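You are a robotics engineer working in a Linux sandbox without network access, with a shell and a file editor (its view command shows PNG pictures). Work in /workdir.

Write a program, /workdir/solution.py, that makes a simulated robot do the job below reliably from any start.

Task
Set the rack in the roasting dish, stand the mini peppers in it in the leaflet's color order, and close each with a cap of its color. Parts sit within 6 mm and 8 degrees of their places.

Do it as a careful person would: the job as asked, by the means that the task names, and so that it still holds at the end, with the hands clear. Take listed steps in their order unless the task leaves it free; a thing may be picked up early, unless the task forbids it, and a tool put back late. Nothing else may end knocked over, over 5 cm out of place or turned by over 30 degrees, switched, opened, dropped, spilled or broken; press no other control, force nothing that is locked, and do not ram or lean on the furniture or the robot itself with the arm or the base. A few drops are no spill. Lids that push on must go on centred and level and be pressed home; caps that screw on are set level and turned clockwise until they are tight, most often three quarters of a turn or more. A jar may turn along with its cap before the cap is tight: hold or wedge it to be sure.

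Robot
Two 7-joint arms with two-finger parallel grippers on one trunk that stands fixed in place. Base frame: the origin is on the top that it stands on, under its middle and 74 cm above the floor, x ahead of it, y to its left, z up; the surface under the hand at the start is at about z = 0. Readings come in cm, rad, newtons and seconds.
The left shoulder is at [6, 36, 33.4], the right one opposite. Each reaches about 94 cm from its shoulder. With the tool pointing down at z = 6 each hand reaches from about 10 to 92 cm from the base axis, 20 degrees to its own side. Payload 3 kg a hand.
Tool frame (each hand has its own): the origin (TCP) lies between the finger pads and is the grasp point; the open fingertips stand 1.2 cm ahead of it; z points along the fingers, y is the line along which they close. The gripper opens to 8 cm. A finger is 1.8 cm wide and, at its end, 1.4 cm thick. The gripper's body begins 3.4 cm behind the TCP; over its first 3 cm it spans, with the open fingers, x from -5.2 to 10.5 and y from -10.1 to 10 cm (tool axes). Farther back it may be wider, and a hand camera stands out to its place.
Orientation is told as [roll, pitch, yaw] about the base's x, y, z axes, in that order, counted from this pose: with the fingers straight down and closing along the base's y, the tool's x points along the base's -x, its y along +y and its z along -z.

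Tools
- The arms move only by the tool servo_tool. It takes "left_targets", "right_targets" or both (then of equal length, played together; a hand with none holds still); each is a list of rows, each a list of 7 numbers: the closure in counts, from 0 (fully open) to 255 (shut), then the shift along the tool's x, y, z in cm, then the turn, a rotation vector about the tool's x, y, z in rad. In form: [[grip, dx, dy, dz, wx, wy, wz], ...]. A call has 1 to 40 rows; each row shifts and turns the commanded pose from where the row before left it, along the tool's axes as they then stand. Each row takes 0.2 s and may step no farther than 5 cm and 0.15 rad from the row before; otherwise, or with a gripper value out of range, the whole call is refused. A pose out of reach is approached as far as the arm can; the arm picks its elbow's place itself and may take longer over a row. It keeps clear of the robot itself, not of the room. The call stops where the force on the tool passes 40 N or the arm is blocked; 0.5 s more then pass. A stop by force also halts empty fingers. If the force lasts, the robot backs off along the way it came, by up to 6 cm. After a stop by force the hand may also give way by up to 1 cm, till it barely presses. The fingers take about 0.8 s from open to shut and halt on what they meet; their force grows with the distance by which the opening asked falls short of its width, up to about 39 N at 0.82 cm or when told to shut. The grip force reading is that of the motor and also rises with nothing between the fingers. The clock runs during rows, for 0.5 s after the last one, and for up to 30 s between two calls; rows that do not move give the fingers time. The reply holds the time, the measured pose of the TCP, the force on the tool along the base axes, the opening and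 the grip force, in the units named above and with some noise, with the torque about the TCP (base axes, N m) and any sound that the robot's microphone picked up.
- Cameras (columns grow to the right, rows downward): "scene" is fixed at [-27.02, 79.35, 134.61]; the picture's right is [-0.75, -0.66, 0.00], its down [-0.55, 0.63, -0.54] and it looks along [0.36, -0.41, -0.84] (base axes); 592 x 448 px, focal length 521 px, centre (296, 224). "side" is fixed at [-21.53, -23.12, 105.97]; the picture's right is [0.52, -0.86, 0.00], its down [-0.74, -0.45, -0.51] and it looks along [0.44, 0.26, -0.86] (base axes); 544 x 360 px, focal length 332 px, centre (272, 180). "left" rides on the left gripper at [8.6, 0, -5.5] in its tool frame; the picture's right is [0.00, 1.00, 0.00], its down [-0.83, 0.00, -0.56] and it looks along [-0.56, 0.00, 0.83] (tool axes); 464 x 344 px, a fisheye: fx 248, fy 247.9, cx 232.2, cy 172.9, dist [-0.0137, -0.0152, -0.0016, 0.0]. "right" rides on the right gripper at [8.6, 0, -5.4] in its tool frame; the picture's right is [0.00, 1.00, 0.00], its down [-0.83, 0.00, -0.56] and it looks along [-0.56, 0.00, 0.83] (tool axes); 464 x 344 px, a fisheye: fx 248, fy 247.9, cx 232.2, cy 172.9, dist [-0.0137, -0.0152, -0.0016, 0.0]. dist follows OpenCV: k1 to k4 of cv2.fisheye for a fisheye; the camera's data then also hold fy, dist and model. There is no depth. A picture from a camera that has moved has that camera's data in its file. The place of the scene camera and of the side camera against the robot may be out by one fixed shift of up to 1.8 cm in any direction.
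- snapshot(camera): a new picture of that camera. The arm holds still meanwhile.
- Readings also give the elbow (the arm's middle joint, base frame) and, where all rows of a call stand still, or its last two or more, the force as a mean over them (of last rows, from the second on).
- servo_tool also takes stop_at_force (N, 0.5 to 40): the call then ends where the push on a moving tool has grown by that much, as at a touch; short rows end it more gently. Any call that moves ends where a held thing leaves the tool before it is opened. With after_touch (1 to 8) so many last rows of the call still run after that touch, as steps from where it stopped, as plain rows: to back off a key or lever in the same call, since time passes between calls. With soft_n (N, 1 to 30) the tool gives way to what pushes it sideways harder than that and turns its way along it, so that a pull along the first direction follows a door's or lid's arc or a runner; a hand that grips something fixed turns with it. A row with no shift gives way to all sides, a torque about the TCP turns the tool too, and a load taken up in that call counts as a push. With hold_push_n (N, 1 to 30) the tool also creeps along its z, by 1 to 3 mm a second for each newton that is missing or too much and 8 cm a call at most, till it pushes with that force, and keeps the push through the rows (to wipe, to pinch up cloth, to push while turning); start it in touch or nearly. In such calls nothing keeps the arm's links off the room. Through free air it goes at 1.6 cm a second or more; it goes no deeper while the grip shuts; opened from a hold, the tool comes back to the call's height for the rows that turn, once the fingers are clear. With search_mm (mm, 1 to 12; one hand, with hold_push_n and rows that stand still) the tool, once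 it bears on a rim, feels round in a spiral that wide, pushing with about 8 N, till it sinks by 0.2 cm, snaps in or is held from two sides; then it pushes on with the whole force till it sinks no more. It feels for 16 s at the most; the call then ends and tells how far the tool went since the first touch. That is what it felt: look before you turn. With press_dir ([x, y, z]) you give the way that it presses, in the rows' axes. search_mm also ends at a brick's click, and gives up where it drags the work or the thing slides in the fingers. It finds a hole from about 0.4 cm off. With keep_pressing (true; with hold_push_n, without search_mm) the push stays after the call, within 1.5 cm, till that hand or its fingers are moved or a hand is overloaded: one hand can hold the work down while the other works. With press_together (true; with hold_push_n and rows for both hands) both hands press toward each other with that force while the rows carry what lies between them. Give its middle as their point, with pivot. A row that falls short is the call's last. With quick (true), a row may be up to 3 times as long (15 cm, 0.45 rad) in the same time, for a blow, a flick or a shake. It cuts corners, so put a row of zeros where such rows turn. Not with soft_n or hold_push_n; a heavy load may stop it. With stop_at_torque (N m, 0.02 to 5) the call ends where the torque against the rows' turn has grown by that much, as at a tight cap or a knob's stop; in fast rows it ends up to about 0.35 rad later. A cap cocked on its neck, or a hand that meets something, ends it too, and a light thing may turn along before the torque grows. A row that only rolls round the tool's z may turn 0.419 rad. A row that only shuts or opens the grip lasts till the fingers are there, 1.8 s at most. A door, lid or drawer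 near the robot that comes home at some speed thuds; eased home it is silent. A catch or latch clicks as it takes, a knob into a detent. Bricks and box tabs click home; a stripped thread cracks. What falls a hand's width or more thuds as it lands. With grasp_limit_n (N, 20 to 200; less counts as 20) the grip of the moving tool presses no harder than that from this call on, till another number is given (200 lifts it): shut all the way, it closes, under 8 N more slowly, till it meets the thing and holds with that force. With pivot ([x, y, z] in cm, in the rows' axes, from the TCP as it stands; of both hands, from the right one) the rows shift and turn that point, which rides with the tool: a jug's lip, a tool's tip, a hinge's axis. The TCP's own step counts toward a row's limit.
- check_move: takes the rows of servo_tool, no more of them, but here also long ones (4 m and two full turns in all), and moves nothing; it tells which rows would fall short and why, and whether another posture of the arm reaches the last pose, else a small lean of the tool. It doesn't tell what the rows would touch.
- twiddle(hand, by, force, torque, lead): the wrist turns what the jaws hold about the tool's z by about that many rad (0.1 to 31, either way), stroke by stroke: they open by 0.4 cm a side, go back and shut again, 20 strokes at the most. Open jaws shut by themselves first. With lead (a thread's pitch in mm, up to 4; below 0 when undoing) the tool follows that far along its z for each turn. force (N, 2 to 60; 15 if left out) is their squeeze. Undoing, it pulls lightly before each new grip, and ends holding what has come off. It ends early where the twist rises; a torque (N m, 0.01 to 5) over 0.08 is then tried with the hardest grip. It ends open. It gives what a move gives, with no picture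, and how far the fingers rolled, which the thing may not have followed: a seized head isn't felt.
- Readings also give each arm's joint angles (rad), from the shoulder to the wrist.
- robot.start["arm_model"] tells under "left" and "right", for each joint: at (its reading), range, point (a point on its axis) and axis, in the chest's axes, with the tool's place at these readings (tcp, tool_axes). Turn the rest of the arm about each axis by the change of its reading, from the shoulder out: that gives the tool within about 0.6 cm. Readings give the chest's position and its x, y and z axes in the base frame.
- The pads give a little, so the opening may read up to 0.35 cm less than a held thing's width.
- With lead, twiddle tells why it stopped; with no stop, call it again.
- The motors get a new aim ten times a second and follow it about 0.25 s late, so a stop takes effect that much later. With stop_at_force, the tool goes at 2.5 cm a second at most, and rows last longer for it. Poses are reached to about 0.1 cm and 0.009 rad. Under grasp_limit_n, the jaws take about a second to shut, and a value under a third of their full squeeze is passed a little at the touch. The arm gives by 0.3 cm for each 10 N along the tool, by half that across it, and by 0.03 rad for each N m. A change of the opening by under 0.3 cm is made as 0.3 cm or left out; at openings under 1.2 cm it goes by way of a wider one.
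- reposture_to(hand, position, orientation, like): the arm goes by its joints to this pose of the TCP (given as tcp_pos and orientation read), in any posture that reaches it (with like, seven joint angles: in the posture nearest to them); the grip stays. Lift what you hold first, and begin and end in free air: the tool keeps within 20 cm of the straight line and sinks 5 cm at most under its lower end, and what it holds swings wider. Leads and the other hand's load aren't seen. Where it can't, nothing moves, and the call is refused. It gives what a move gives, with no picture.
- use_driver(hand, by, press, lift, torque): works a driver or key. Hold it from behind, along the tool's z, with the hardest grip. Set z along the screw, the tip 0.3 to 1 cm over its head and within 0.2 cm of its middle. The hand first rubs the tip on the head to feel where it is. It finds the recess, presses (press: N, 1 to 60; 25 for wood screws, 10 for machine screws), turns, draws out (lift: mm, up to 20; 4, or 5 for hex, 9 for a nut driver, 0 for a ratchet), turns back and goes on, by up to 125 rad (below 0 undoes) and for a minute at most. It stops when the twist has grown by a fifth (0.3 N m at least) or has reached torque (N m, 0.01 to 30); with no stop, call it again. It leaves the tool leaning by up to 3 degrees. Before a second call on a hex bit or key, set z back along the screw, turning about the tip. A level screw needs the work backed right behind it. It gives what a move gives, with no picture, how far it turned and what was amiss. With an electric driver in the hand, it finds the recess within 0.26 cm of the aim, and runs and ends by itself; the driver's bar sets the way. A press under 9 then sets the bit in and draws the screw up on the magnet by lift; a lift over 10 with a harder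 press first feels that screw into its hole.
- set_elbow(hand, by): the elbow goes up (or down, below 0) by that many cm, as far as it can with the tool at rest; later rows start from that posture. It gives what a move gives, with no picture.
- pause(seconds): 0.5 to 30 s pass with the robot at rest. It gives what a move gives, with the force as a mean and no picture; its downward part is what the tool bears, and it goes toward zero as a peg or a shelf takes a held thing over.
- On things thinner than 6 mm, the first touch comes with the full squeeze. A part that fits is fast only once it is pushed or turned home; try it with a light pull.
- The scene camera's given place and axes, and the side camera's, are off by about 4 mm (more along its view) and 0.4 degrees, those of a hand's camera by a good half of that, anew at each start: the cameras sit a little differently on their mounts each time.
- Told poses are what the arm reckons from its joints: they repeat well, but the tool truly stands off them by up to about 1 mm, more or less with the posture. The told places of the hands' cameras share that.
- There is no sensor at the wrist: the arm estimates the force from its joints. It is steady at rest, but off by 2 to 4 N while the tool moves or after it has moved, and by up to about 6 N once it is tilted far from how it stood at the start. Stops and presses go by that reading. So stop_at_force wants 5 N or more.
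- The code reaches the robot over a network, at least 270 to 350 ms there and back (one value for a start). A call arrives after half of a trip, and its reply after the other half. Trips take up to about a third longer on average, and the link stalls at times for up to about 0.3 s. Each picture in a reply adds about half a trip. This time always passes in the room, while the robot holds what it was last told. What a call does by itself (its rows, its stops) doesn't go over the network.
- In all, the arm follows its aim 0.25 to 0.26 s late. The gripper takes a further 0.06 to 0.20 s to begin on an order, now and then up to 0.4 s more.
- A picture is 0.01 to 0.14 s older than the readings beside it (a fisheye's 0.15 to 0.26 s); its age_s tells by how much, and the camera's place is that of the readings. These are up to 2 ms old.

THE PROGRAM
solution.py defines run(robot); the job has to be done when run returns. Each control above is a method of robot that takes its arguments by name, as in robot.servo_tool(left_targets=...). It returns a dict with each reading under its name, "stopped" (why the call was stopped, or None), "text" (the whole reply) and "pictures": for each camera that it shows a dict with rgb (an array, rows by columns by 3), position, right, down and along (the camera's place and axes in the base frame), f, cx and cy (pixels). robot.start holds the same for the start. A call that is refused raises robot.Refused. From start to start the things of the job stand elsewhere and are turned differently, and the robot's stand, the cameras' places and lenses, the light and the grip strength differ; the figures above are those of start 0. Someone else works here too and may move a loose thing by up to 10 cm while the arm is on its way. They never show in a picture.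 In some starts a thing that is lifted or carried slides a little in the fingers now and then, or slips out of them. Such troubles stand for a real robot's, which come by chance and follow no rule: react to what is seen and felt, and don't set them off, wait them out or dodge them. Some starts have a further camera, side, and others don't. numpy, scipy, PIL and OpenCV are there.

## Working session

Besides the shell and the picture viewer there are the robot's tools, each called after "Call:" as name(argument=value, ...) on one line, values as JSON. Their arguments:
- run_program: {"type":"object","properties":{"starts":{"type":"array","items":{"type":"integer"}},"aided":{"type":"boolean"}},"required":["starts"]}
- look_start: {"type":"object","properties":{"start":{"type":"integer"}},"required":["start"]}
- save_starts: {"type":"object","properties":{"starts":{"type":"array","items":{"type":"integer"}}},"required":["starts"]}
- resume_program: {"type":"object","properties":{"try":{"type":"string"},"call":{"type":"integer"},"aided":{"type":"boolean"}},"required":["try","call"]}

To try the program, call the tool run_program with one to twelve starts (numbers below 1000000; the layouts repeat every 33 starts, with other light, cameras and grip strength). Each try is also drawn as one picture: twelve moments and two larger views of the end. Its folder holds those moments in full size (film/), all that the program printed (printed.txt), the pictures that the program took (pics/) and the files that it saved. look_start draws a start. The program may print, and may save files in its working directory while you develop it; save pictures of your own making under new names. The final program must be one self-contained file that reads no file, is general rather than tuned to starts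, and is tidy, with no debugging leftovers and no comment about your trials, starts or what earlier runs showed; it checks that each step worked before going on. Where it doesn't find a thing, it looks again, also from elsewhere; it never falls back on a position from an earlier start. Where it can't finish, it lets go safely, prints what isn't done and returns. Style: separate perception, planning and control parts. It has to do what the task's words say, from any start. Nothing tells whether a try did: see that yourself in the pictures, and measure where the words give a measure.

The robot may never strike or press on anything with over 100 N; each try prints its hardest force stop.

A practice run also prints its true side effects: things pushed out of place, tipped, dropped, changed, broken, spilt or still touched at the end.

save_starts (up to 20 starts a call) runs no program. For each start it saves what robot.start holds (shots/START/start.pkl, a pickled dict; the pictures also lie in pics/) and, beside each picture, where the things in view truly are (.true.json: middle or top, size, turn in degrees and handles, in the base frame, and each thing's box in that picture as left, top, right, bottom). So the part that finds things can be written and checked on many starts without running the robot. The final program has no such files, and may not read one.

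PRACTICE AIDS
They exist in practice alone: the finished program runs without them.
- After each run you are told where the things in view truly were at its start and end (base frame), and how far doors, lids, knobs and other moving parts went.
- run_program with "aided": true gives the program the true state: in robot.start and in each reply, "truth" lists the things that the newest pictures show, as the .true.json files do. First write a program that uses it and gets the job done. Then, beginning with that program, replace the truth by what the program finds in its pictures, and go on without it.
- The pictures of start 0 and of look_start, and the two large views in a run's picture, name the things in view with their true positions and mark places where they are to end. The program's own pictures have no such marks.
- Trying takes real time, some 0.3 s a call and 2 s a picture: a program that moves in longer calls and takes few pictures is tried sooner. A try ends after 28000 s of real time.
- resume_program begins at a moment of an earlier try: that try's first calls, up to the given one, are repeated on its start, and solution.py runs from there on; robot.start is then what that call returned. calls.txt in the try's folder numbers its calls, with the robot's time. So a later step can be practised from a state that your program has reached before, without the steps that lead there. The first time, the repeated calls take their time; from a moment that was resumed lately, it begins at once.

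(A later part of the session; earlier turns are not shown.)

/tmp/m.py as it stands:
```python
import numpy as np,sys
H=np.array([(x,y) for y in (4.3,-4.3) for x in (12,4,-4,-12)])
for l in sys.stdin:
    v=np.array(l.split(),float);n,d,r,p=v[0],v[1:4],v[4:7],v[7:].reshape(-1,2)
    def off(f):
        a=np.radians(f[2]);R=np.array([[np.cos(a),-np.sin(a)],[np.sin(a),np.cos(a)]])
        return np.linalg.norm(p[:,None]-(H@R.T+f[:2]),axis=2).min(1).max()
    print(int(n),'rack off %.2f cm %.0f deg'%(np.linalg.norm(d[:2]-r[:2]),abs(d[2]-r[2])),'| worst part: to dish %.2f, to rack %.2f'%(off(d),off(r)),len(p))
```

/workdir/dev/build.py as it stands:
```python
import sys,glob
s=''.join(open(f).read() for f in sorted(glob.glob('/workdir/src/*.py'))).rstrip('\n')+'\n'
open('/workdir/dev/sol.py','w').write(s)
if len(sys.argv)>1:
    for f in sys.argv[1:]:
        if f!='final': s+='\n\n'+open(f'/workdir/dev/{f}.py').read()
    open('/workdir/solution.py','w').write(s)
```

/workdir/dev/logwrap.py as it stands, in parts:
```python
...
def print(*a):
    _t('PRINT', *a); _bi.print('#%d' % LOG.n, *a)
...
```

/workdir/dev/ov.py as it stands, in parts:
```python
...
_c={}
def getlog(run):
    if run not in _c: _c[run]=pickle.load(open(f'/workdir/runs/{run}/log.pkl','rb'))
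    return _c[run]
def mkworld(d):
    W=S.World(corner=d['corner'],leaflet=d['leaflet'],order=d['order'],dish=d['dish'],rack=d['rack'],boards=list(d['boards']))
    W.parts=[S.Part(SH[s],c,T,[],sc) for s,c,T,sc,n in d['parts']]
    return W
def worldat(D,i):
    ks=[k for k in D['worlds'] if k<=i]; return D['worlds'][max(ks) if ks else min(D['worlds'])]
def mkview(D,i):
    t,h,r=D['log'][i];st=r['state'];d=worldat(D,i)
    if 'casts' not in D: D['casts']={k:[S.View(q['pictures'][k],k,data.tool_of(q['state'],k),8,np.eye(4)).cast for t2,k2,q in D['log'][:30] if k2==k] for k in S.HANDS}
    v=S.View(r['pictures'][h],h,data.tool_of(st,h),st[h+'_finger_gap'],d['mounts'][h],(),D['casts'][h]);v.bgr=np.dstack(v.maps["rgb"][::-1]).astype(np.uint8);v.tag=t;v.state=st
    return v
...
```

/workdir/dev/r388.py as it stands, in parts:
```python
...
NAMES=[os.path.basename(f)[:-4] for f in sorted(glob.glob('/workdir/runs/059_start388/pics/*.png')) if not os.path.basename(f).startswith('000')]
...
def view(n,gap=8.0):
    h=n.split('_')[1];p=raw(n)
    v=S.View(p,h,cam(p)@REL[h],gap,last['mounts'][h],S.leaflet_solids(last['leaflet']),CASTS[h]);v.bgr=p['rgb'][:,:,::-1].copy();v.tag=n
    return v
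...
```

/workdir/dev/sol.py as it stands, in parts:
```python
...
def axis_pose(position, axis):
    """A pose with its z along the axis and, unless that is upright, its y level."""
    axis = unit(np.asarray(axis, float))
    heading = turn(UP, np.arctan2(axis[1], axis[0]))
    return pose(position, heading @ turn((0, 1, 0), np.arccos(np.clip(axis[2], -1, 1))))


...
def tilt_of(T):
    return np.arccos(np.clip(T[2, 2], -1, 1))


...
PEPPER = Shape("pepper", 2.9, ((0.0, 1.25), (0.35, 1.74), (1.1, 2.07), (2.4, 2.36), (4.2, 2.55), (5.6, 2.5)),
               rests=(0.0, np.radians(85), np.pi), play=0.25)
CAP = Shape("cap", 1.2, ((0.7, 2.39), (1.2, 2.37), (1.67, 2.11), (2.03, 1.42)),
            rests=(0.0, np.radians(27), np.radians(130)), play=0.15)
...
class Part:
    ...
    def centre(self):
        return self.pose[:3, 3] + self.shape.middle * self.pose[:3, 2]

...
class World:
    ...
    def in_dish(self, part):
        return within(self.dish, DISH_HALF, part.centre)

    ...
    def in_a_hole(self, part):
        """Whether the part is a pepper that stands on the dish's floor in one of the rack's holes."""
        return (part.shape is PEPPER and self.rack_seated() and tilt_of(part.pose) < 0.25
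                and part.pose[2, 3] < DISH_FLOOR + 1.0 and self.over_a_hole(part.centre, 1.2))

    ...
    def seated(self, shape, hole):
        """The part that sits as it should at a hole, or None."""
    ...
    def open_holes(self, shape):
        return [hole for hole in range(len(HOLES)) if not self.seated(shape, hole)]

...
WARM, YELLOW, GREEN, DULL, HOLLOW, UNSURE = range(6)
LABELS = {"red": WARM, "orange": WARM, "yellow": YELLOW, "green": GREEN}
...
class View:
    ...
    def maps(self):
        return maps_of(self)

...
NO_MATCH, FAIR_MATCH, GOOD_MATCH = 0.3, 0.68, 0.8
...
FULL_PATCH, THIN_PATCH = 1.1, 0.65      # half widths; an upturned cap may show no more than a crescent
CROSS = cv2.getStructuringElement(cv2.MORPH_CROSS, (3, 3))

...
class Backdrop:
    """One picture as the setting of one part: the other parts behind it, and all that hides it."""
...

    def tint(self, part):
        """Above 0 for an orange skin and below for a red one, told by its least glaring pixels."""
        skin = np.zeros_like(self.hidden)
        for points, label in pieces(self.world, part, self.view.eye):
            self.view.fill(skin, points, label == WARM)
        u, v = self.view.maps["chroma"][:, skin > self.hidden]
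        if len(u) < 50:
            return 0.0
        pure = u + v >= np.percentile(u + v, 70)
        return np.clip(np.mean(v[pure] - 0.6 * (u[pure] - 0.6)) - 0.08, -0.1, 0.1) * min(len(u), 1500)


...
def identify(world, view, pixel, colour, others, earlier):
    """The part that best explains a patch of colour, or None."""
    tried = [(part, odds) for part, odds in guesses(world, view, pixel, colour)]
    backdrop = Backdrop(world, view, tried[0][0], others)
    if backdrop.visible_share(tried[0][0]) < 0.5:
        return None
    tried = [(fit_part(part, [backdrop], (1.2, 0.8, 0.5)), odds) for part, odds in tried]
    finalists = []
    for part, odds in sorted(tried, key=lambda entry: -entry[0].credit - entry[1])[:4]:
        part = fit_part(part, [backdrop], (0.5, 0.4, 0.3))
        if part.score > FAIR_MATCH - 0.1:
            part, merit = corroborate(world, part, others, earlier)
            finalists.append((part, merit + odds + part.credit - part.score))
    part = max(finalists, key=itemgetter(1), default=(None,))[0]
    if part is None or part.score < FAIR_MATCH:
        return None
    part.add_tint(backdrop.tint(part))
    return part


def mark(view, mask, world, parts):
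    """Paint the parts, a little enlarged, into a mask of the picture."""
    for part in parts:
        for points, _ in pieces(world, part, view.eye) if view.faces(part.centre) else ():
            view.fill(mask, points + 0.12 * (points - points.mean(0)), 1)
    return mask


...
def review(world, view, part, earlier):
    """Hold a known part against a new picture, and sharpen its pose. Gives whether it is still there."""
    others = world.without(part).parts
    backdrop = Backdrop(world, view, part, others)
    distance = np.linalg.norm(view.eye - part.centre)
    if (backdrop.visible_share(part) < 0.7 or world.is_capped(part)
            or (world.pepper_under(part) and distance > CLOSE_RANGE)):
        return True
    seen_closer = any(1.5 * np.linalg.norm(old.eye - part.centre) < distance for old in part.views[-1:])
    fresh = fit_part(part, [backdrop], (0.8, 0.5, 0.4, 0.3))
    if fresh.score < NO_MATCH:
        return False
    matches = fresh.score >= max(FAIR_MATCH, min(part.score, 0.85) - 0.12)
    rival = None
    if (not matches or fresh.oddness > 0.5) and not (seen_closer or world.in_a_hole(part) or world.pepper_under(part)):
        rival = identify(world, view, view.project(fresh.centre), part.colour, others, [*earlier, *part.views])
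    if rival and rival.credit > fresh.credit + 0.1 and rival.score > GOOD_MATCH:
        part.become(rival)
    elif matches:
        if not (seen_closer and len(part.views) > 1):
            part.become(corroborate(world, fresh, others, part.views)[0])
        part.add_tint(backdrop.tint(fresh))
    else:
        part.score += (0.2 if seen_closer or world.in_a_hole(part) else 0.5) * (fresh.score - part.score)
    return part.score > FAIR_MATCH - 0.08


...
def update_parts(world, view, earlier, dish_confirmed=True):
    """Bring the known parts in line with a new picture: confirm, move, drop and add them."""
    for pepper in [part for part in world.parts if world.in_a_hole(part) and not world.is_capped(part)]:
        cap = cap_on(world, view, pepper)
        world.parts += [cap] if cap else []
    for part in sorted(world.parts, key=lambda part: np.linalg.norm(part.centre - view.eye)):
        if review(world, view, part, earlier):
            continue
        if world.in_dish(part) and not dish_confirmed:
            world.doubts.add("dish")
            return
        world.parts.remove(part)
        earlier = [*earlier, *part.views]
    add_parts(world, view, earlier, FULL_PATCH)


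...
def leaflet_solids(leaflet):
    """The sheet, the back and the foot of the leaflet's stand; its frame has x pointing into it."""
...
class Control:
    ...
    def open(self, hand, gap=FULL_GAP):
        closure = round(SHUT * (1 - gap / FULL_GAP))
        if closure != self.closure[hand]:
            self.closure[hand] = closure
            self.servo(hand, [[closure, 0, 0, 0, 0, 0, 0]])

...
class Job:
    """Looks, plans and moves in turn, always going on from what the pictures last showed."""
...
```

```bash
cd /workdir && cp dev/sol.py /tmp/sol_v3.py && python3 - <<'EOF'
p='src/30_parts.py';s=open(p).read()
def rep(a,b):
    global s
    assert s.count(a)==1,a
    s=s.replace(a,b)
rep('''CROSS = cv2''','''SPRAWL = 35.0                           # an area of colour that one unknown neighbour can't account for
CROSS = cv2''')
rep('''    def tint(self, part):
''','''    def sprawls(self, part):
        """Whether the part's colour runs on far beyond it, as a cloth's does. A cap is known by its stem."""
        if part.shape is CAP and tilt_of(part.pose) < 1.0:
            return False
        per_cm = self.view.focal[0] / np.linalg.norm(part.centre - self.view.eye)
        own = mark(self.view, np.zeros_like(self.hidden), self.world, [part])
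        coloured = self.view.maps["colours"][LABELS[part.colour]] > 0.5
        rest = coloured & (self.behind == DULL) & (self.hidden + own == 0)
        regions = cv2.connectedComponents(cv2.dilate(own | rest, np.ones((int(1.5 * per_cm),) * 2)))[1]
        return np.sum(rest & np.isin(regions, regions[own > 0])) > SPRAWL * per_cm ** 2

    def tint(self, part):
''')
rep('''    if part is None or part.score < FAIR_MATCH:
        return None
    part.add_tint''','''    if part is None or part.score < FAIR_MATCH or backdrop.sprawls(part):
        return None
    part.add_tint''')
rep('''    if fresh.score < NO_MATCH:
        return False
    matches''','''    if fresh.score < NO_MATCH or backdrop.sprawls(fresh):
        return False
    matches''')
rep('''            return
        world.parts.remove(part)
        earlier = [*earlier, *part.views]
''','''            return
        if world.in_a_hole(part) and part.views:        # glare may have paled it: wait for another picture
            part.views, part.score = [], GOOD_MATCH
        else:
            world.parts.remove(part)
            earlier = [*earlier, *part.views]
''')
open(p,'w').write(s)
EOF
python3 dev/build.py && python3 dev/lint.py 2>&1 | tail -5
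cat > /tmp/s4.py <<'EOF'
import sys;sys.path.insert(0,'/workdir/dev')
from r388 import *
W=mkworld(last);W.parts=[];rec=[]
for n in NAMES:
    k=int(n[:3])
    if not n.endswith('left') or 100<k<352: continue
    v=view(n);S.update_parts(W,v,rec);rec=rec[-3:]+[v]
    o=['%s%s(%.0f,%.0f) t%.0f s%.2f%s'%(p.colour[0],p.shape.name[0],*p.centre[:2],np.degrees(S.tilt_of(p.pose)),p.score,'P'*int(p.proven)) for p in W.parts if p.centre[1]>72 and p.centre[0]<38]
    print(n[:3],o,end=' | ')
EOF
export OMP_NUM_THREADS=1 OPENBLAS_NUM_THREADS=1; time python3 /tmp/s4.py
```

```text
undefined set()
unused []
long [] lines 2704
004 [] | 007 ['yp(12,95) t85 s0.81', 'yp(11,91) t85 s0.98'] | 026 ['yp(12,95) t85 s0.81', 'yp(11,91) t85 s0.98'] | 028 ['yp(12,95) t85 s0.81', 'yp(11,91) t85 s0.98'] | 031 ['yp(12,95) t85 s0.81', 'yp(11,91) t85 s0.98'] | 043 ['yp(12,95) t85 s0.81', 'yp(11,91) t85 s0.98'] | 047 ['yp(12,95) t85 s0.81', 'yp(11,91) t85 s0.98'] | 051 ['yp(12,95) t85 s0.81', 'yp(11,91) t85 s0.98'] | 060 ['yp(12,95) t85 s0.81', 'yp(11,91) t85 s0.98'] | 063 ['yp(12,95) t85 s0.81', 'yp(11,90) t85 s0.75'] | 067 ['yp(12,95) t85 s0.81', 'yp(11,90) t85 s0.75'] | 073 ['yp(12,95) t85 s0.81', 'yp(11,90) t85 s0.75'] | 077 ['yp(12,95) t85 s0.81', 'yp(11,90) t85 s0.75'] | 086 ['yp(12,95) t85 s0.81', 'yp(11,90) t85 s0.75'] | 091 ['yp(12,95) t85 s0.81', 'yp(11,90) t85 s0.75'] | 352 ['yp(12,95) t85 s0.68', 'yp(6,97) t88 s0.70'] | 354 [] | 357 [] | 359 [] | 361 [] | 364 [] | 366 [] | 368 [] | 372 [] | 375 [] | 378 [] | 383 [] | 385 [] | 391 [] | 393 [] | 395 [] | 398 [] | 400 [] | 404 [] | 407 [] | 410 [] | 413 [] | 417 [] | 420 [] | 422 [] | 425 [] | 431 [] | 434 [] | 437 [] | 439 [] | 441 [] | 444 [] | 450 [] | 453 [] | 456 [] | 461 [] | 465 [] | 467 [] | 474 [] | 476 [] | 478 [] | 481 [] | 484 []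 | 487 [] | 490 [] | 495 [] | 498 [] | 500 [] | 503 [] | 505 [] | 507 [] | 511 [] | 513 ['rc(19,89) t0 s0.79'] | 515 ['rc(19,89) t0 s0.60'] | 521 [] | 523 [] | 525 [] | 528 [] | 530 ['rc(19,89) t1 s0.80'] | 533 ['rc(19,89) t1 s0.61', 'rp(30,91) t104 s0.69'] | 537 ['rp(30,91) t104 s0.69'] | 540 [] | 542 [] | 544 [] | 546 [] | 548 [] | 550 [] | 552 [] | 556 [] | 563 [] | 566 [] | 570 [] | 572 [] | 574 [] | 577 [] | 579 [] | 582 [] | 584 [] | 586 [] | 590 [] | 
real	1m32.281s
user	1m32.061s
sys	0m0.224s
```

```bash
cd /workdir && cat > dev/forget.py <<'EOF'
_step = Job.step
def _forgetful(self):
    w = self.world
    if w.order and not self.load and len(w.open_holes(CAP)) == 6 and not getattr(self, '_forgot', 0):
        self._forgot = 1
        hole = next(h for h in w.open_holes(CAP) if w.order[h] == 'yellow')
        w.parts.remove(w.seated(PEPPER, hole))
        ghosts = [p for p in w.parts if p.colour == 'yellow' and p.shape is PEPPER and not w.in_dish(p)]
        ghosts = ghosts or [Part(PEPPER, 'yellow', axis_pose((8, 90, 2.2), (1, 0, 0.09)), score=0.85)]
        w.parts += [g for g in ghosts if g not in w.parts]
        for g in ghosts: g.proven = True
        print('FORGOT', hole, [_p(g) for g in ghosts])
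    return _step(self)
Job.step = _forgetful
EOF
python3 dev/build.py logwrap forget
cat > /tmp/s5.py <<'EOF'
import sys,glob,pickle;sys.path.insert(0,'/workdir/dev')
from ov import *
import ov
from multiprocessing import Pool
hits=[]
_s=S.Backdrop.sprawls
def spy(b,p):
    r=_s(b,p)
    if r and not(p.centre[1]>72 and p.centre[0]<36 or p.centre[1]>84): hits.append((b.view.tag,str(p),p.centre.round(0).tolist(),round(float(p.score),2)))
    return r
S.Backdrop.sprawls=spy
def one(run):
    D=getlog(run);hits.clear()
    n=min(i for i,d in D['worlds'].items() if d['load'])-1
    ref=mkworld(worldat(D,n));W=mkworld(worldat(D,n));W.parts=[];rec=[]
    for i in range(n+1):
        v=mkview(D,i);v.screens=S.leaflet_solids(W.leaflet);S.update_parts(W,v,rec);rec=rec[-3:]+[v]
    real=[p for p in ref.parts if p.score>.7 and not(p.centre[1]>72 and p.centre[0]<36 or p.centre[1]>84)]
    lost=[(str(p),p.centre.round(0).tolist()) for p in real if not any(q.proven and str(q)==str(p) and np.linalg.norm(q.centre-p.centre)<1 for q in W.parts)]
    print(run,len(real),'not proven:',lost,'fired:',list(hits),flush=True);ov._c.clear()
if __name__=='__main__':
    runs=[f.split('/')[-2] for f in sorted(glob.glob('/workdir/runs/0[3-5]*/log.pkl'))]
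    pick={}
    for r in runs: pick[int(r.split('start')[1])%33]=r
    with Pool(2) as P: P.map(one,list(pick.values()),1)
    print('END')
EOF
export OMP_NUM_THREADS=1 OPENBLAS_NUM_THREADS=1; nohup python3 /tmp/s5.py > /tmp/s5.out 2>&1 &
```

```text
(no output)
```

Call:
run_program(starts=[388,357])

```text
start 388: the program ran to its end; ended at 824 s after 373 calls; force stops 0; side effects: none; picture: runs/061_start388/film.png
truly, at the start (base frame, cm): cream roasting dish middle [30.3, 11.5, 1.7], turned -90.0 degrees; steel pepper rack middle [27.5, 54.6, 2.5], turned -87.0 degrees; red mini pepper middle [16.4, -28.2, 2.8], turned 19.0 degrees; red pepper cap middle [54.6, 48.6, 2.9], turned -25.0 degrees; yellow mini pepper middle [35.6, -14.2, 3.8], turned -9.0 degrees; yellow pepper cap middle [44.0, 41.9, 2.9], turned -50.0 degrees; green mini pepper middle [34.4, -41.4, 3.8], turned 18.0 degrees; green pepper cap middle [44.0, 65.1, 2.9], turned -10.0 degrees; orange mini pepper middle [24.7, -31.5, 3.8], turned -15.0 degrees; orange pepper cap middle [52.0, 57.4, 2.9], turned 30.0 degrees; orange mini pepper middle [33.3, -23.5, 3.8], turned 10.0 degrees; orange pepper cap middle [54.6, 38.9, 2.9], turned -61.0 degrees; green mini pepper middle [17.5, -14.1, 2.8], turned -26.0 degrees; green pepper cap middle [44.0, 49.6, 2.9], turned 110.0 degrees; yellow mini pepper middle [27.1, -49.4, 2.3], turned 2.0 degrees; yellow pepper cap middle [55.3, 68.7, 2.9], turned -141.0 degrees
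truly, at the end (base frame, cm): cream roasting dish middle [30.3, 11.5, 1.7], turned -90.0 degrees; steel pepper rack middle [30.5, 11.5, 2.9], turned -90.0 degrees; red mini pepper middle [26.3, -0.3, 3.2], turned -149.0 degrees; red pepper cap middle [26.2, -0.3, 7.3], turned -134.0 degrees; yellow mini pepper middle [26.1, 7.6, 3.2], turned -39.0 degrees; yellow pepper cap middle [34.7, 15.7, 7.3], turned -166.0 degrees; green mini pepper middle [34.7, 7.7, 3.2], turned 58.0 degrees; green pepper cap middle [26.0, 15.6, 7.3], turned -128.0 degrees; orange mini pepper middle [34.9, -0.5, 3.2], turned 101.0 degrees; orange pepper cap middle [34.9, -0.4, 7.3], turned -130.0 degrees; orange mini pepper middle [26.0, 23.6, 3.2], turned -5.0 degrees; orange pepper cap middle [26.0, 23.5, 7.3], turned 156.0 degrees; green mini pepper middle [26.1, 15.8, 3.2], turned -35.0 degrees; green pepper cap middle [34.7, 7.7, 7.3], turned 13.0 degrees; yellow mini pepper middle [34.9, 15.7, 3.2], turned -56.0 degrees; yellow pepper cap middle [26.0, 7.6, 7.3], turned 54.0 degrees
#180 Trying again: the yellow pepper can't be taken as it lies.
#243 FORGOT 2 ['yellow pepper c[11.6, 95.87, 2.5] tilt84 s0.80 v1', 'yellow pepper c[11.46, 90.62, 2.51] tilt85 s0.97 v1']
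#249 Trying again: the yellow pepper is not where it was.
#373 The job is done.
cpu 107 pics 85 t 823.4 MB 321

start 357: the program ran to its end; ended at 724 s after 341 calls; force stops 0; side effects: none; picture: runs/061_start357/film.png
truly, at the start (base frame, cm): cream roasting dish middle [31.3, 19.0, 1.7], turned -86.0 degrees; steel pepper rack middle [27.3, 60.4, 2.5], turned -97.0 degrees; red mini pepper middle [25.1, -10.8, 3.8], turned 73.0 degrees; red pepper cap middle [57.5, 54.4, 2.4], turned -173.0 degrees; yellow mini pepper middle [37.9, -6.4, 3.8], turned 8.0 degrees; yellow pepper cap middle [44.0, 46.9, 2.9], turned -50.0 degrees; green mini pepper middle [36.6, -45.4, 2.3], turned -12.0 degrees; green pepper cap middle [43.4, 72.1, 2.9], turned 75.0 degrees; orange mini pepper middle [24.7, -26.5, 3.8], turned -15.0 degrees; orange pepper cap middle [52.0, 62.4, 2.9], turned 30.0 degrees; orange mini pepper middle [35.9, -15.0, 3.8], turned 52.0 degrees; orange pepper cap middle [52.4, 43.8, 2.9], turned -13.0 degrees; green mini pepper middle [15.5, -21.6, 2.8], turned -122.0 degrees; green pepper cap middle [44.0, 54.6, 2.9], turned 110.0 degrees; yellow mini pepper middle [22.1, -38.1, 3.8], turned -177.0 degrees; yellow pepper cap middle [52.7, 76.4, 2.3], turned -110.0 degrees
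truly, at the end (base frame, cm): cream roasting dish middle [31.3, 19.0, 1.7], turned -86.0 degrees; steel pepper rack middle [31.1, 18.8, 2.9], turned -85.0 degrees; red mini pepper middle [34.5, 31.1, 3.2], turned 47.0 degrees; red pepper cap middle [34.4, 31.2, 7.3], turned 56.0 degrees; yellow mini pepper middle [35.1, 23.3, 3.2], turned 26.0 degrees; yellow pepper cap middle [27.3, 14.6, 7.3], turned -96.0 degrees; green mini pepper middle [35.9, 15.3, 3.2], turned 161.0 degrees; green pepper cap middle [35.9, 15.3, 7.3], turned -47.0 degrees; orange mini pepper middle [36.3, 7.3, 3.2], turned -20.0 degrees; orange pepper cap middle [36.4, 7.4, 7.3], turned -18.0 degrees; orange mini pepper middle [26.1, 30.3, 3.2], turned 20.0 degrees; orange pepper cap middle [26.1, 30.4, 7.3], turned -115.0 degrees; green mini pepper middle [26.3, 22.6, 3.2], turned -168.0 degrees; green pepper cap middle [26.3, 22.6, 7.3], turned 180.0 degrees; yellow mini pepper middle [27.1, 14.6, 3.2], turned 68.0 degrees; yellow pepper cap middle [35.1, 23.3, 7.3], turned 133.0 degrees
#231 FORGOT 2 ['yellow pepper c[10.8, 95.23, 2.5] tilt85 s0.81 v1']
#235 Trying again: the yellow pepper is not where it was.
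#341 The job is done.
cpu 80 pics 76 t 724.2 MB 321
```

```bash
cd /workdir && python3 dev/build.py final && cut -c1-330 /tmp/s5.out; for r in runs/061_*; do grep -A45 FORGOT $r/trace.txt | grep -v 'repos\|servo' | cut -c1-200; done
```

```text
054_start350 16 not proven: [] fired: []
055_start347 16 not proven: [('red pepper', [66.0, -26.0, 3.0])] fired: []
056_start356 16 not proven: [] fired: []
056_start354 16 not proven: [] fired: []
056_start358 16 not proven: [('red cap', [48.0, 59.0, 2.0])] fired: []
056_start357 16 not proven: [] fired: []
056_start360 16 not proven: [] fired: []
056_start359 16 not proven: [] fired: []
056_start361 16 not proven: [] fired: []
042_start329 16 not proven: [] fired: []
042_start330 16 not proven: [] fired: []
042_start331 16 not proven: [] fired: []
042_start332 16 not proven: [] fired: []
036_start267 16 not proven: [] fired: []
034_start269 16 not proven: [] fired: []
041_start301 16 not proven: [] fired: []
034_start270 16 not proven: [] fired: []
032_start238 16 not proven: [] fired: []
034_start272 16 not proven: [] fired: []
034_start273 16 not proven: [] fired: []
035_start275 16 not proven: [] fired: []
031_start241 16 not proven: [] fired: []
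036_start277 16 not proven: [] fired: []
035_start276 16 not proven: [] fired: []
055_start345 16 not proven: [] fired: []
054_start344 16 not proven: [] fired: []
055_start346 16 not proven: [] fired: []
055_start348 16 not proven: [] fired: []
054_start351 16 not proven: [] fired: []
054_start349 16 not proven: [] fired: []
055_start353 16 not proven: [] fired: []
055_start352 16 not proven: [] fired: []
056_start355 16 not proven: [] fired: []
END
#231 t485 c55 PRINT FORGOT 2 ['yellow pepper c[10.8, 95.23, 2.5] tilt85 s0.81 v1']
#231 t485 c56 next_move -> yellow pepper hole 2 cost 6.4
#235 t493 c58 take_in -> pic53 7P 8C dish[31.27, 18.98, -85.65] rack[31.1, 18.86, 0.4, -85.4]
#235 t493 c58 PRINT Trying again: the yellow pepper is not where it was.
#235 t493 c58 search 
#237 t498 c59 take_in -> pic54 7P 8C dish[31.27, 18.98, -85.65] rack[31.1, 18.86, 0.4, -85.4]
#239 t505 c64 take_in -> pic55 10P 8C dish[31.27, 18.98, -85.65] rack[31.1, 18.86, 0.4, -85.4]
#239 t505 c64 next_move -> red cap hole 3 cost 4.4
#242 t511 c64 take_in -> pic56 10P 8C dish[31.27, 18.98, -85.65] rack[31.1, 18.86, 0.4, -85.4]
#242 t511 c65 take red cap c[57.06, 54.49, 1.68] tilt28 s0.99 v3 | left tcp[57.4, 54.5, 2.3] z[0.03, -0.0, -1.0] cost0.5 | left tcp[34.6, 31.2, 7.2] z[-0.35, -0.36, -0.87] cost2.5
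#246 t522 c65 plan_place -> left tcp[34.5, 31.1, 7.1] z[-0.35, -0.36, -0.87] cost2.6
#249 t528 c65 take_in -> pic57 10P 7C dish[31.27, 18.98, -85.65] rack[31.1, 18.86, 0.4, -85.4] LOAD red cap c[34.44, 31.14, 15.44] tilt4 s0.89 v1 intool[0.97, 0.01, 1.54]
#249 t528 c66 plan_place -> left tcp[34.6, 31.2, 7.1] z[-0.38, -0.42, -0.82] cost1.2
#251 t535 c66 release red cap c[34.53, 31.22, 6.89] tilt0 s0.89 v1
#254 t538 c66 take_in -> pic58 10P 8C dish[31.27, 18.98, -85.65] rack[31.1, 18.86, 0.4, -85.4]
#254 t538 c67 next_move -> yellow cap hole 5 cost 3.6
#257 t544 c67 take_in -> pic59 10P 8C dish[31.27, 18.98, -85.65] rack[31.1, 18.86, 0.4, -85.4]
#257 t544 c68 take yellow cap c[44.04, 46.9, 2.3] tilt0 s0.98 v3 | left tcp[44.0, 46.9, 2.9] z[-0.32, -0.14, -0.94] cost0.4 | left tcp[27.1, 14.7, 7.1] z[-0.34, 0.05, -0.94] cost2.0
#261 t555 c68 plan_place -> left tcp[27.2, 14.7, 7.2] z[-0.34, 0.04, -0.94] cost2.1
#263 t558 c69 take_in -> pic60 10P 7C dish[31.27, 18.98, -85.65] rack[31.1, 18.86, 0.4, -85.4] LOAD yellow cap c[27.04, 14.69, 15.16] tilt7 s0.84 v1 intool[0.74, -0.02, 2.07]
#263 t558 c69 plan_place -> left tcp[27.4, 14.6, 7.5] z[-0.43, 0.14, -0.89] cost1.0
#243 t531 c64 PRINT FORGOT 2 ['yellow pepper c[11.6, 95.87, 2.5] tilt84 s0.80 v1', 'yellow pepper c[11.46, 90.62, 2.51] tilt85 s0.97 v1']
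#243 t531 c67 next_move -> yellow pepper hole None cost 6.9
#249 t547 c68 take_in -> pic56 8P 8C dish[30.4, 11.65, -89.47] rack[30.49, 11.74, 0.4, -89.83]
#249 t547 c68 PRINT Trying again: the yellow pepper is not where it was.
#249 t547 c69 next_move -> yellow pepper hole 2 cost 6.1
#254 t558 c71 take_in -> pic57 7P 8C dish[30.4, 11.65, -89.47] rack[30.49, 11.74, 0.4, -89.83]
#254 t558 c71 search 
#257 t566 c72 take_in -> pic58 7P 8C dish[30.4, 11.65, -89.47] rack[30.49, 11.74, 0.4, -89.83]
#259 t576 c79 take_in -> pic59 8P 8C dish[30.4, 11.65, -89.47] rack[30.49, 11.74, 0.4, -89.83]
#261 t584 c83 take_in -> pic60 8P 8C dish[30.4, 11.65, -89.47] rack[30.49, 11.74, 0.4, -89.83]
#263 t589 c86 take_in -> pic61 8P 8C dish[30.4, 11.65, -89.47] rack[30.49, 11.74, 0.4, -89.83]
#265 t595 c89 take_in -> pic62 8P 8C dish[30.4, 11.65, -89.47] rack[30.49, 11.74, 0.4, -89.83]
#267 t598 c90 take_in -> pic63 9P 8C dish[30.4, 11.65, -89.47] rack[30.49, 11.74, 0.4, -89.83]
#267 t598 c91 next_move -> red cap hole 3 cost 4.0
#270 t605 c91 take_in -> pic64 9P 8C dish[30.4, 11.65, -89.47] rack[30.49, 11.74, 0.4, -89.83]
#270 t605 c92 take red cap c[44.04, 57.56, 2.24] tilt1 s0.99 v3 | left tcp[44.0, 57.5, 2.8] z[-0.14, -0.11, -0.98] cost0.3 | left tcp[34.7, 23.8, 7.1] z[-0.16, 0.07, -0.98] cost1.9
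#274 t618 c92 plan_place -> left tcp[34.6, 23.7, 7.2] z[-0.17, -0.02, -0.98] cost2.1
#276 t620 c93 take_in -> pic65 9P 7C dish[30.4, 11.65, -89.47] rack[30.49, 11.74, 0.4, -89.83] LOAD red cap c[34.68, 23.79, 15.43] tilt4 s0.81 v1 intool[-0.37, 0.05, 1.9]
#276 t620 c93 plan_place -> left tcp[34.7, 23.6, 7.2] z[-0.15, -0.01, -0.99] cost0.7
#278 t628 c93 release red cap c[34.66, 23.74, 6.78] tilt0 s0.81 v1
```

```bash
cd /workdir && cmp solution.py dev/sol.py && ! grep -n '_forget\|_pk\|open(.*pkl' solution.py; cp solution.py /tmp/final_v4.py && rm -rf /tmp/src_v4 && cp -r src /tmp/src_v4 && md5sum solution.py && diff /tmp/final_v3.py solution.py; python3 /tmp/m.py <<'EOF'
384 30.6 17.0 -94 30.5 17.0 -94 35.8 28.7 35.7 28.8 35.2 20.7 25.9 13.4 26.4 21.4 26.4 21.4 27.1 29.5 33.7 4.8 33.8 4.7 27.2 29.5 34.4 12.9 34.6 12.8 25.8 13.5 35.0 20.7
385 33.2 18.8 -91 33.3 18.7 -91 37.7 30.9 37.5 31.0 37.5 22.8 28.7 14.9 29.0 23.0 37.2 14.9 37.1 6.9 29.0 30.8 29.1 30.9 37.2 6.9 37.3 14.8 28.8 22.9 28.7 15.0 37.3 22.9
386 30.5 18.0 -89 30.5 18.0 -89 26.3 6.1 26.5 6.0 34.7 22.1 26.4 13.9 34.8 14.1 26.1 21.8 25.9 30.0 25.9 29.9 35.0 6.1 35.1 6.1 25.9 21.7 34.8 13.9 26.4 14.1 34.8 22.1
387 30.4 17.1 -88 30.3 17.1 -88 34.3 29.1 26.4 5.1 34.6 21.4 26.1 13.0 34.7 13.4 25.8 20.8 34.9 5.5 34.9 5.3 25.5 29.0 25.6 28.8 25.9 20.8 34.7 13.3 26.1 12.9 34.5 21.3
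389 27.1 23.4 -90 27.0 23.3 -90 31.0 35.4 22.7 11.4 22.8 19.3 22.7 19.4 22.6 27.4 31.2 19.5 31.5 11.5 22.5 35.2 22.6 35.3 31.5 11.4 31.3 19.3 22.5 27.4 31.4 27.5 31.2 27.4
390 31.3 19.0 -86 31.2 19.0 -86 34.5 31.3 28.1 6.6 27.4 14.7 27.4 14.5 35.8 15.4 35.9 15.3 26.2 30.5 26.1 30.5 36.6 7.1 36.6 7.2 26.5 22.5 26.6 22.4 35.3 23.3 35.2 23.1
391 25.5 23.0 -90 25.4 22.9 -90 29.9 35.0 29.7 35.0 29.5 27.0 29.6 26.9 21.3 27.1 21.1 27.1 29.7 10.9 21.1 34.9 21.2 35.0 29.6 11.0 29.7 18.9 29.8 18.9 21.1 19.1 21.1 19.1
392 31.2 18.6 -90 31.2 18.5 -91 26.9 6.6 27.0 6.8 35.6 22.7 35.7 22.6 35.4 14.5 27.2 22.5 27.1 30.6 27.3 30.6 35.6 6.5 35.7 6.5 27.1 22.6 35.6 14.6 27.0 14.8 26.9 14.7
393 32.0 19.1 -92 32.1 19.0 -92 36.6 31.1 27.2 7.4 36.6 23.0 27.5 15.3 36.3 14.9 36.1 15.0 28.1 31.0 28.1 31.2 35.8 6.9 35.7 6.9 27.8 23.2 27.9 23.1 27.5 15.3 36.6 23.0
394 31.8 16.6 -85 31.6 16.5 -86 28.6 4.2 28.6 4.2 27.7 12.2 27.7 12.1 26.9 19.9 27.1 20.0 37.0 5.0 37.2 5.0 26.6 28.2 26.5 28.1 36.3 12.9 36.3 12.9 35.8 20.8 35.9 20.8
EOF
```

```text
4ec3805ad7e747dff0a54021d8df139e  solution.py
760a761
> SPRAWL = 35.0                           # an area of colour that one unknown neighbour can't account for
897a899,909
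>     def sprawls(self, part):
>         """Whether the part's colour runs on far beyond it, as a cloth's does. A cap is known by its stem."""
>         if part.shape is CAP and tilt_of(part.pose) < 1.0:
>             return False
>         per_cm = self.view.focal[0] / np.linalg.norm(part.centre - self.view.eye)
>         own = mark(self.view, np.zeros_like(self.hidden), self.world, [part])
>         coloured = self.view.maps["colours"][LABELS[part.colour]] > 0.5
>         rest = coloured & (self.behind == DULL) & (self.hidden + own == 0)
>         regions = cv2.connectedComponents(cv2.dilate(own | rest, np.ones((int(1.5 * per_cm),) * 2)))[1]
>         return np.sum(rest & np.isin(regions, regions[own > 0])) > SPRAWL * per_cm ** 2
> 
1024c1036
<     if part is None or part.score < FAIR_MATCH:
---
>     if part is None or part.score < FAIR_MATCH or backdrop.sprawls(part):
1072c1084
<     if fresh.score < NO_MATCH:
---
>     if fresh.score < NO_MATCH or backdrop.sprawls(fresh):
1119,1120c1131,1135
<         world.parts.remove(part)
<         earlier = [*earlier, *part.views]
---
>         if world.in_a_hole(part) and part.views:        # glare may have paled it: wait for another picture
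>             part.views, part.score = [], GOOD_MATCH
>         else:
>             world.parts.remove(part)
>             earlier = [*earlier, *part.views]
384 rack off 0.10 cm 0 deg | worst part: to dish 0.36, to rack 0.28 14
385 rack off 0.14 cm 0 deg | worst part: to dish 0.35, to rack 0.49 14
386 rack off 0.00 cm 0 deg | worst part: to dish 0.32, to rack 0.32 14
387 rack off 0.10 cm 0 deg | worst part: to dish 0.32, to rack 0.27 14
389 rack off 0.14 cm 0 deg | worst part: to dish 0.40, to rack 0.32 14
390 rack off 0.10 cm 0 deg | worst part: to dish 0.32, to rack 0.38 14
391 rack off 0.14 cm 0 deg | worst part: to dish 0.30, to rack 0.28 14
392 rack off 0.10 cm 1 deg | worst part: to dish 0.40, to rack 0.42 14
393 rack off 0.14 cm 0 deg | worst part: to dish 0.24, to rack 0.34 14
394 rack off 0.22 cm 1 deg | worst part: to dish 0.41, to rack 0.50 14
```

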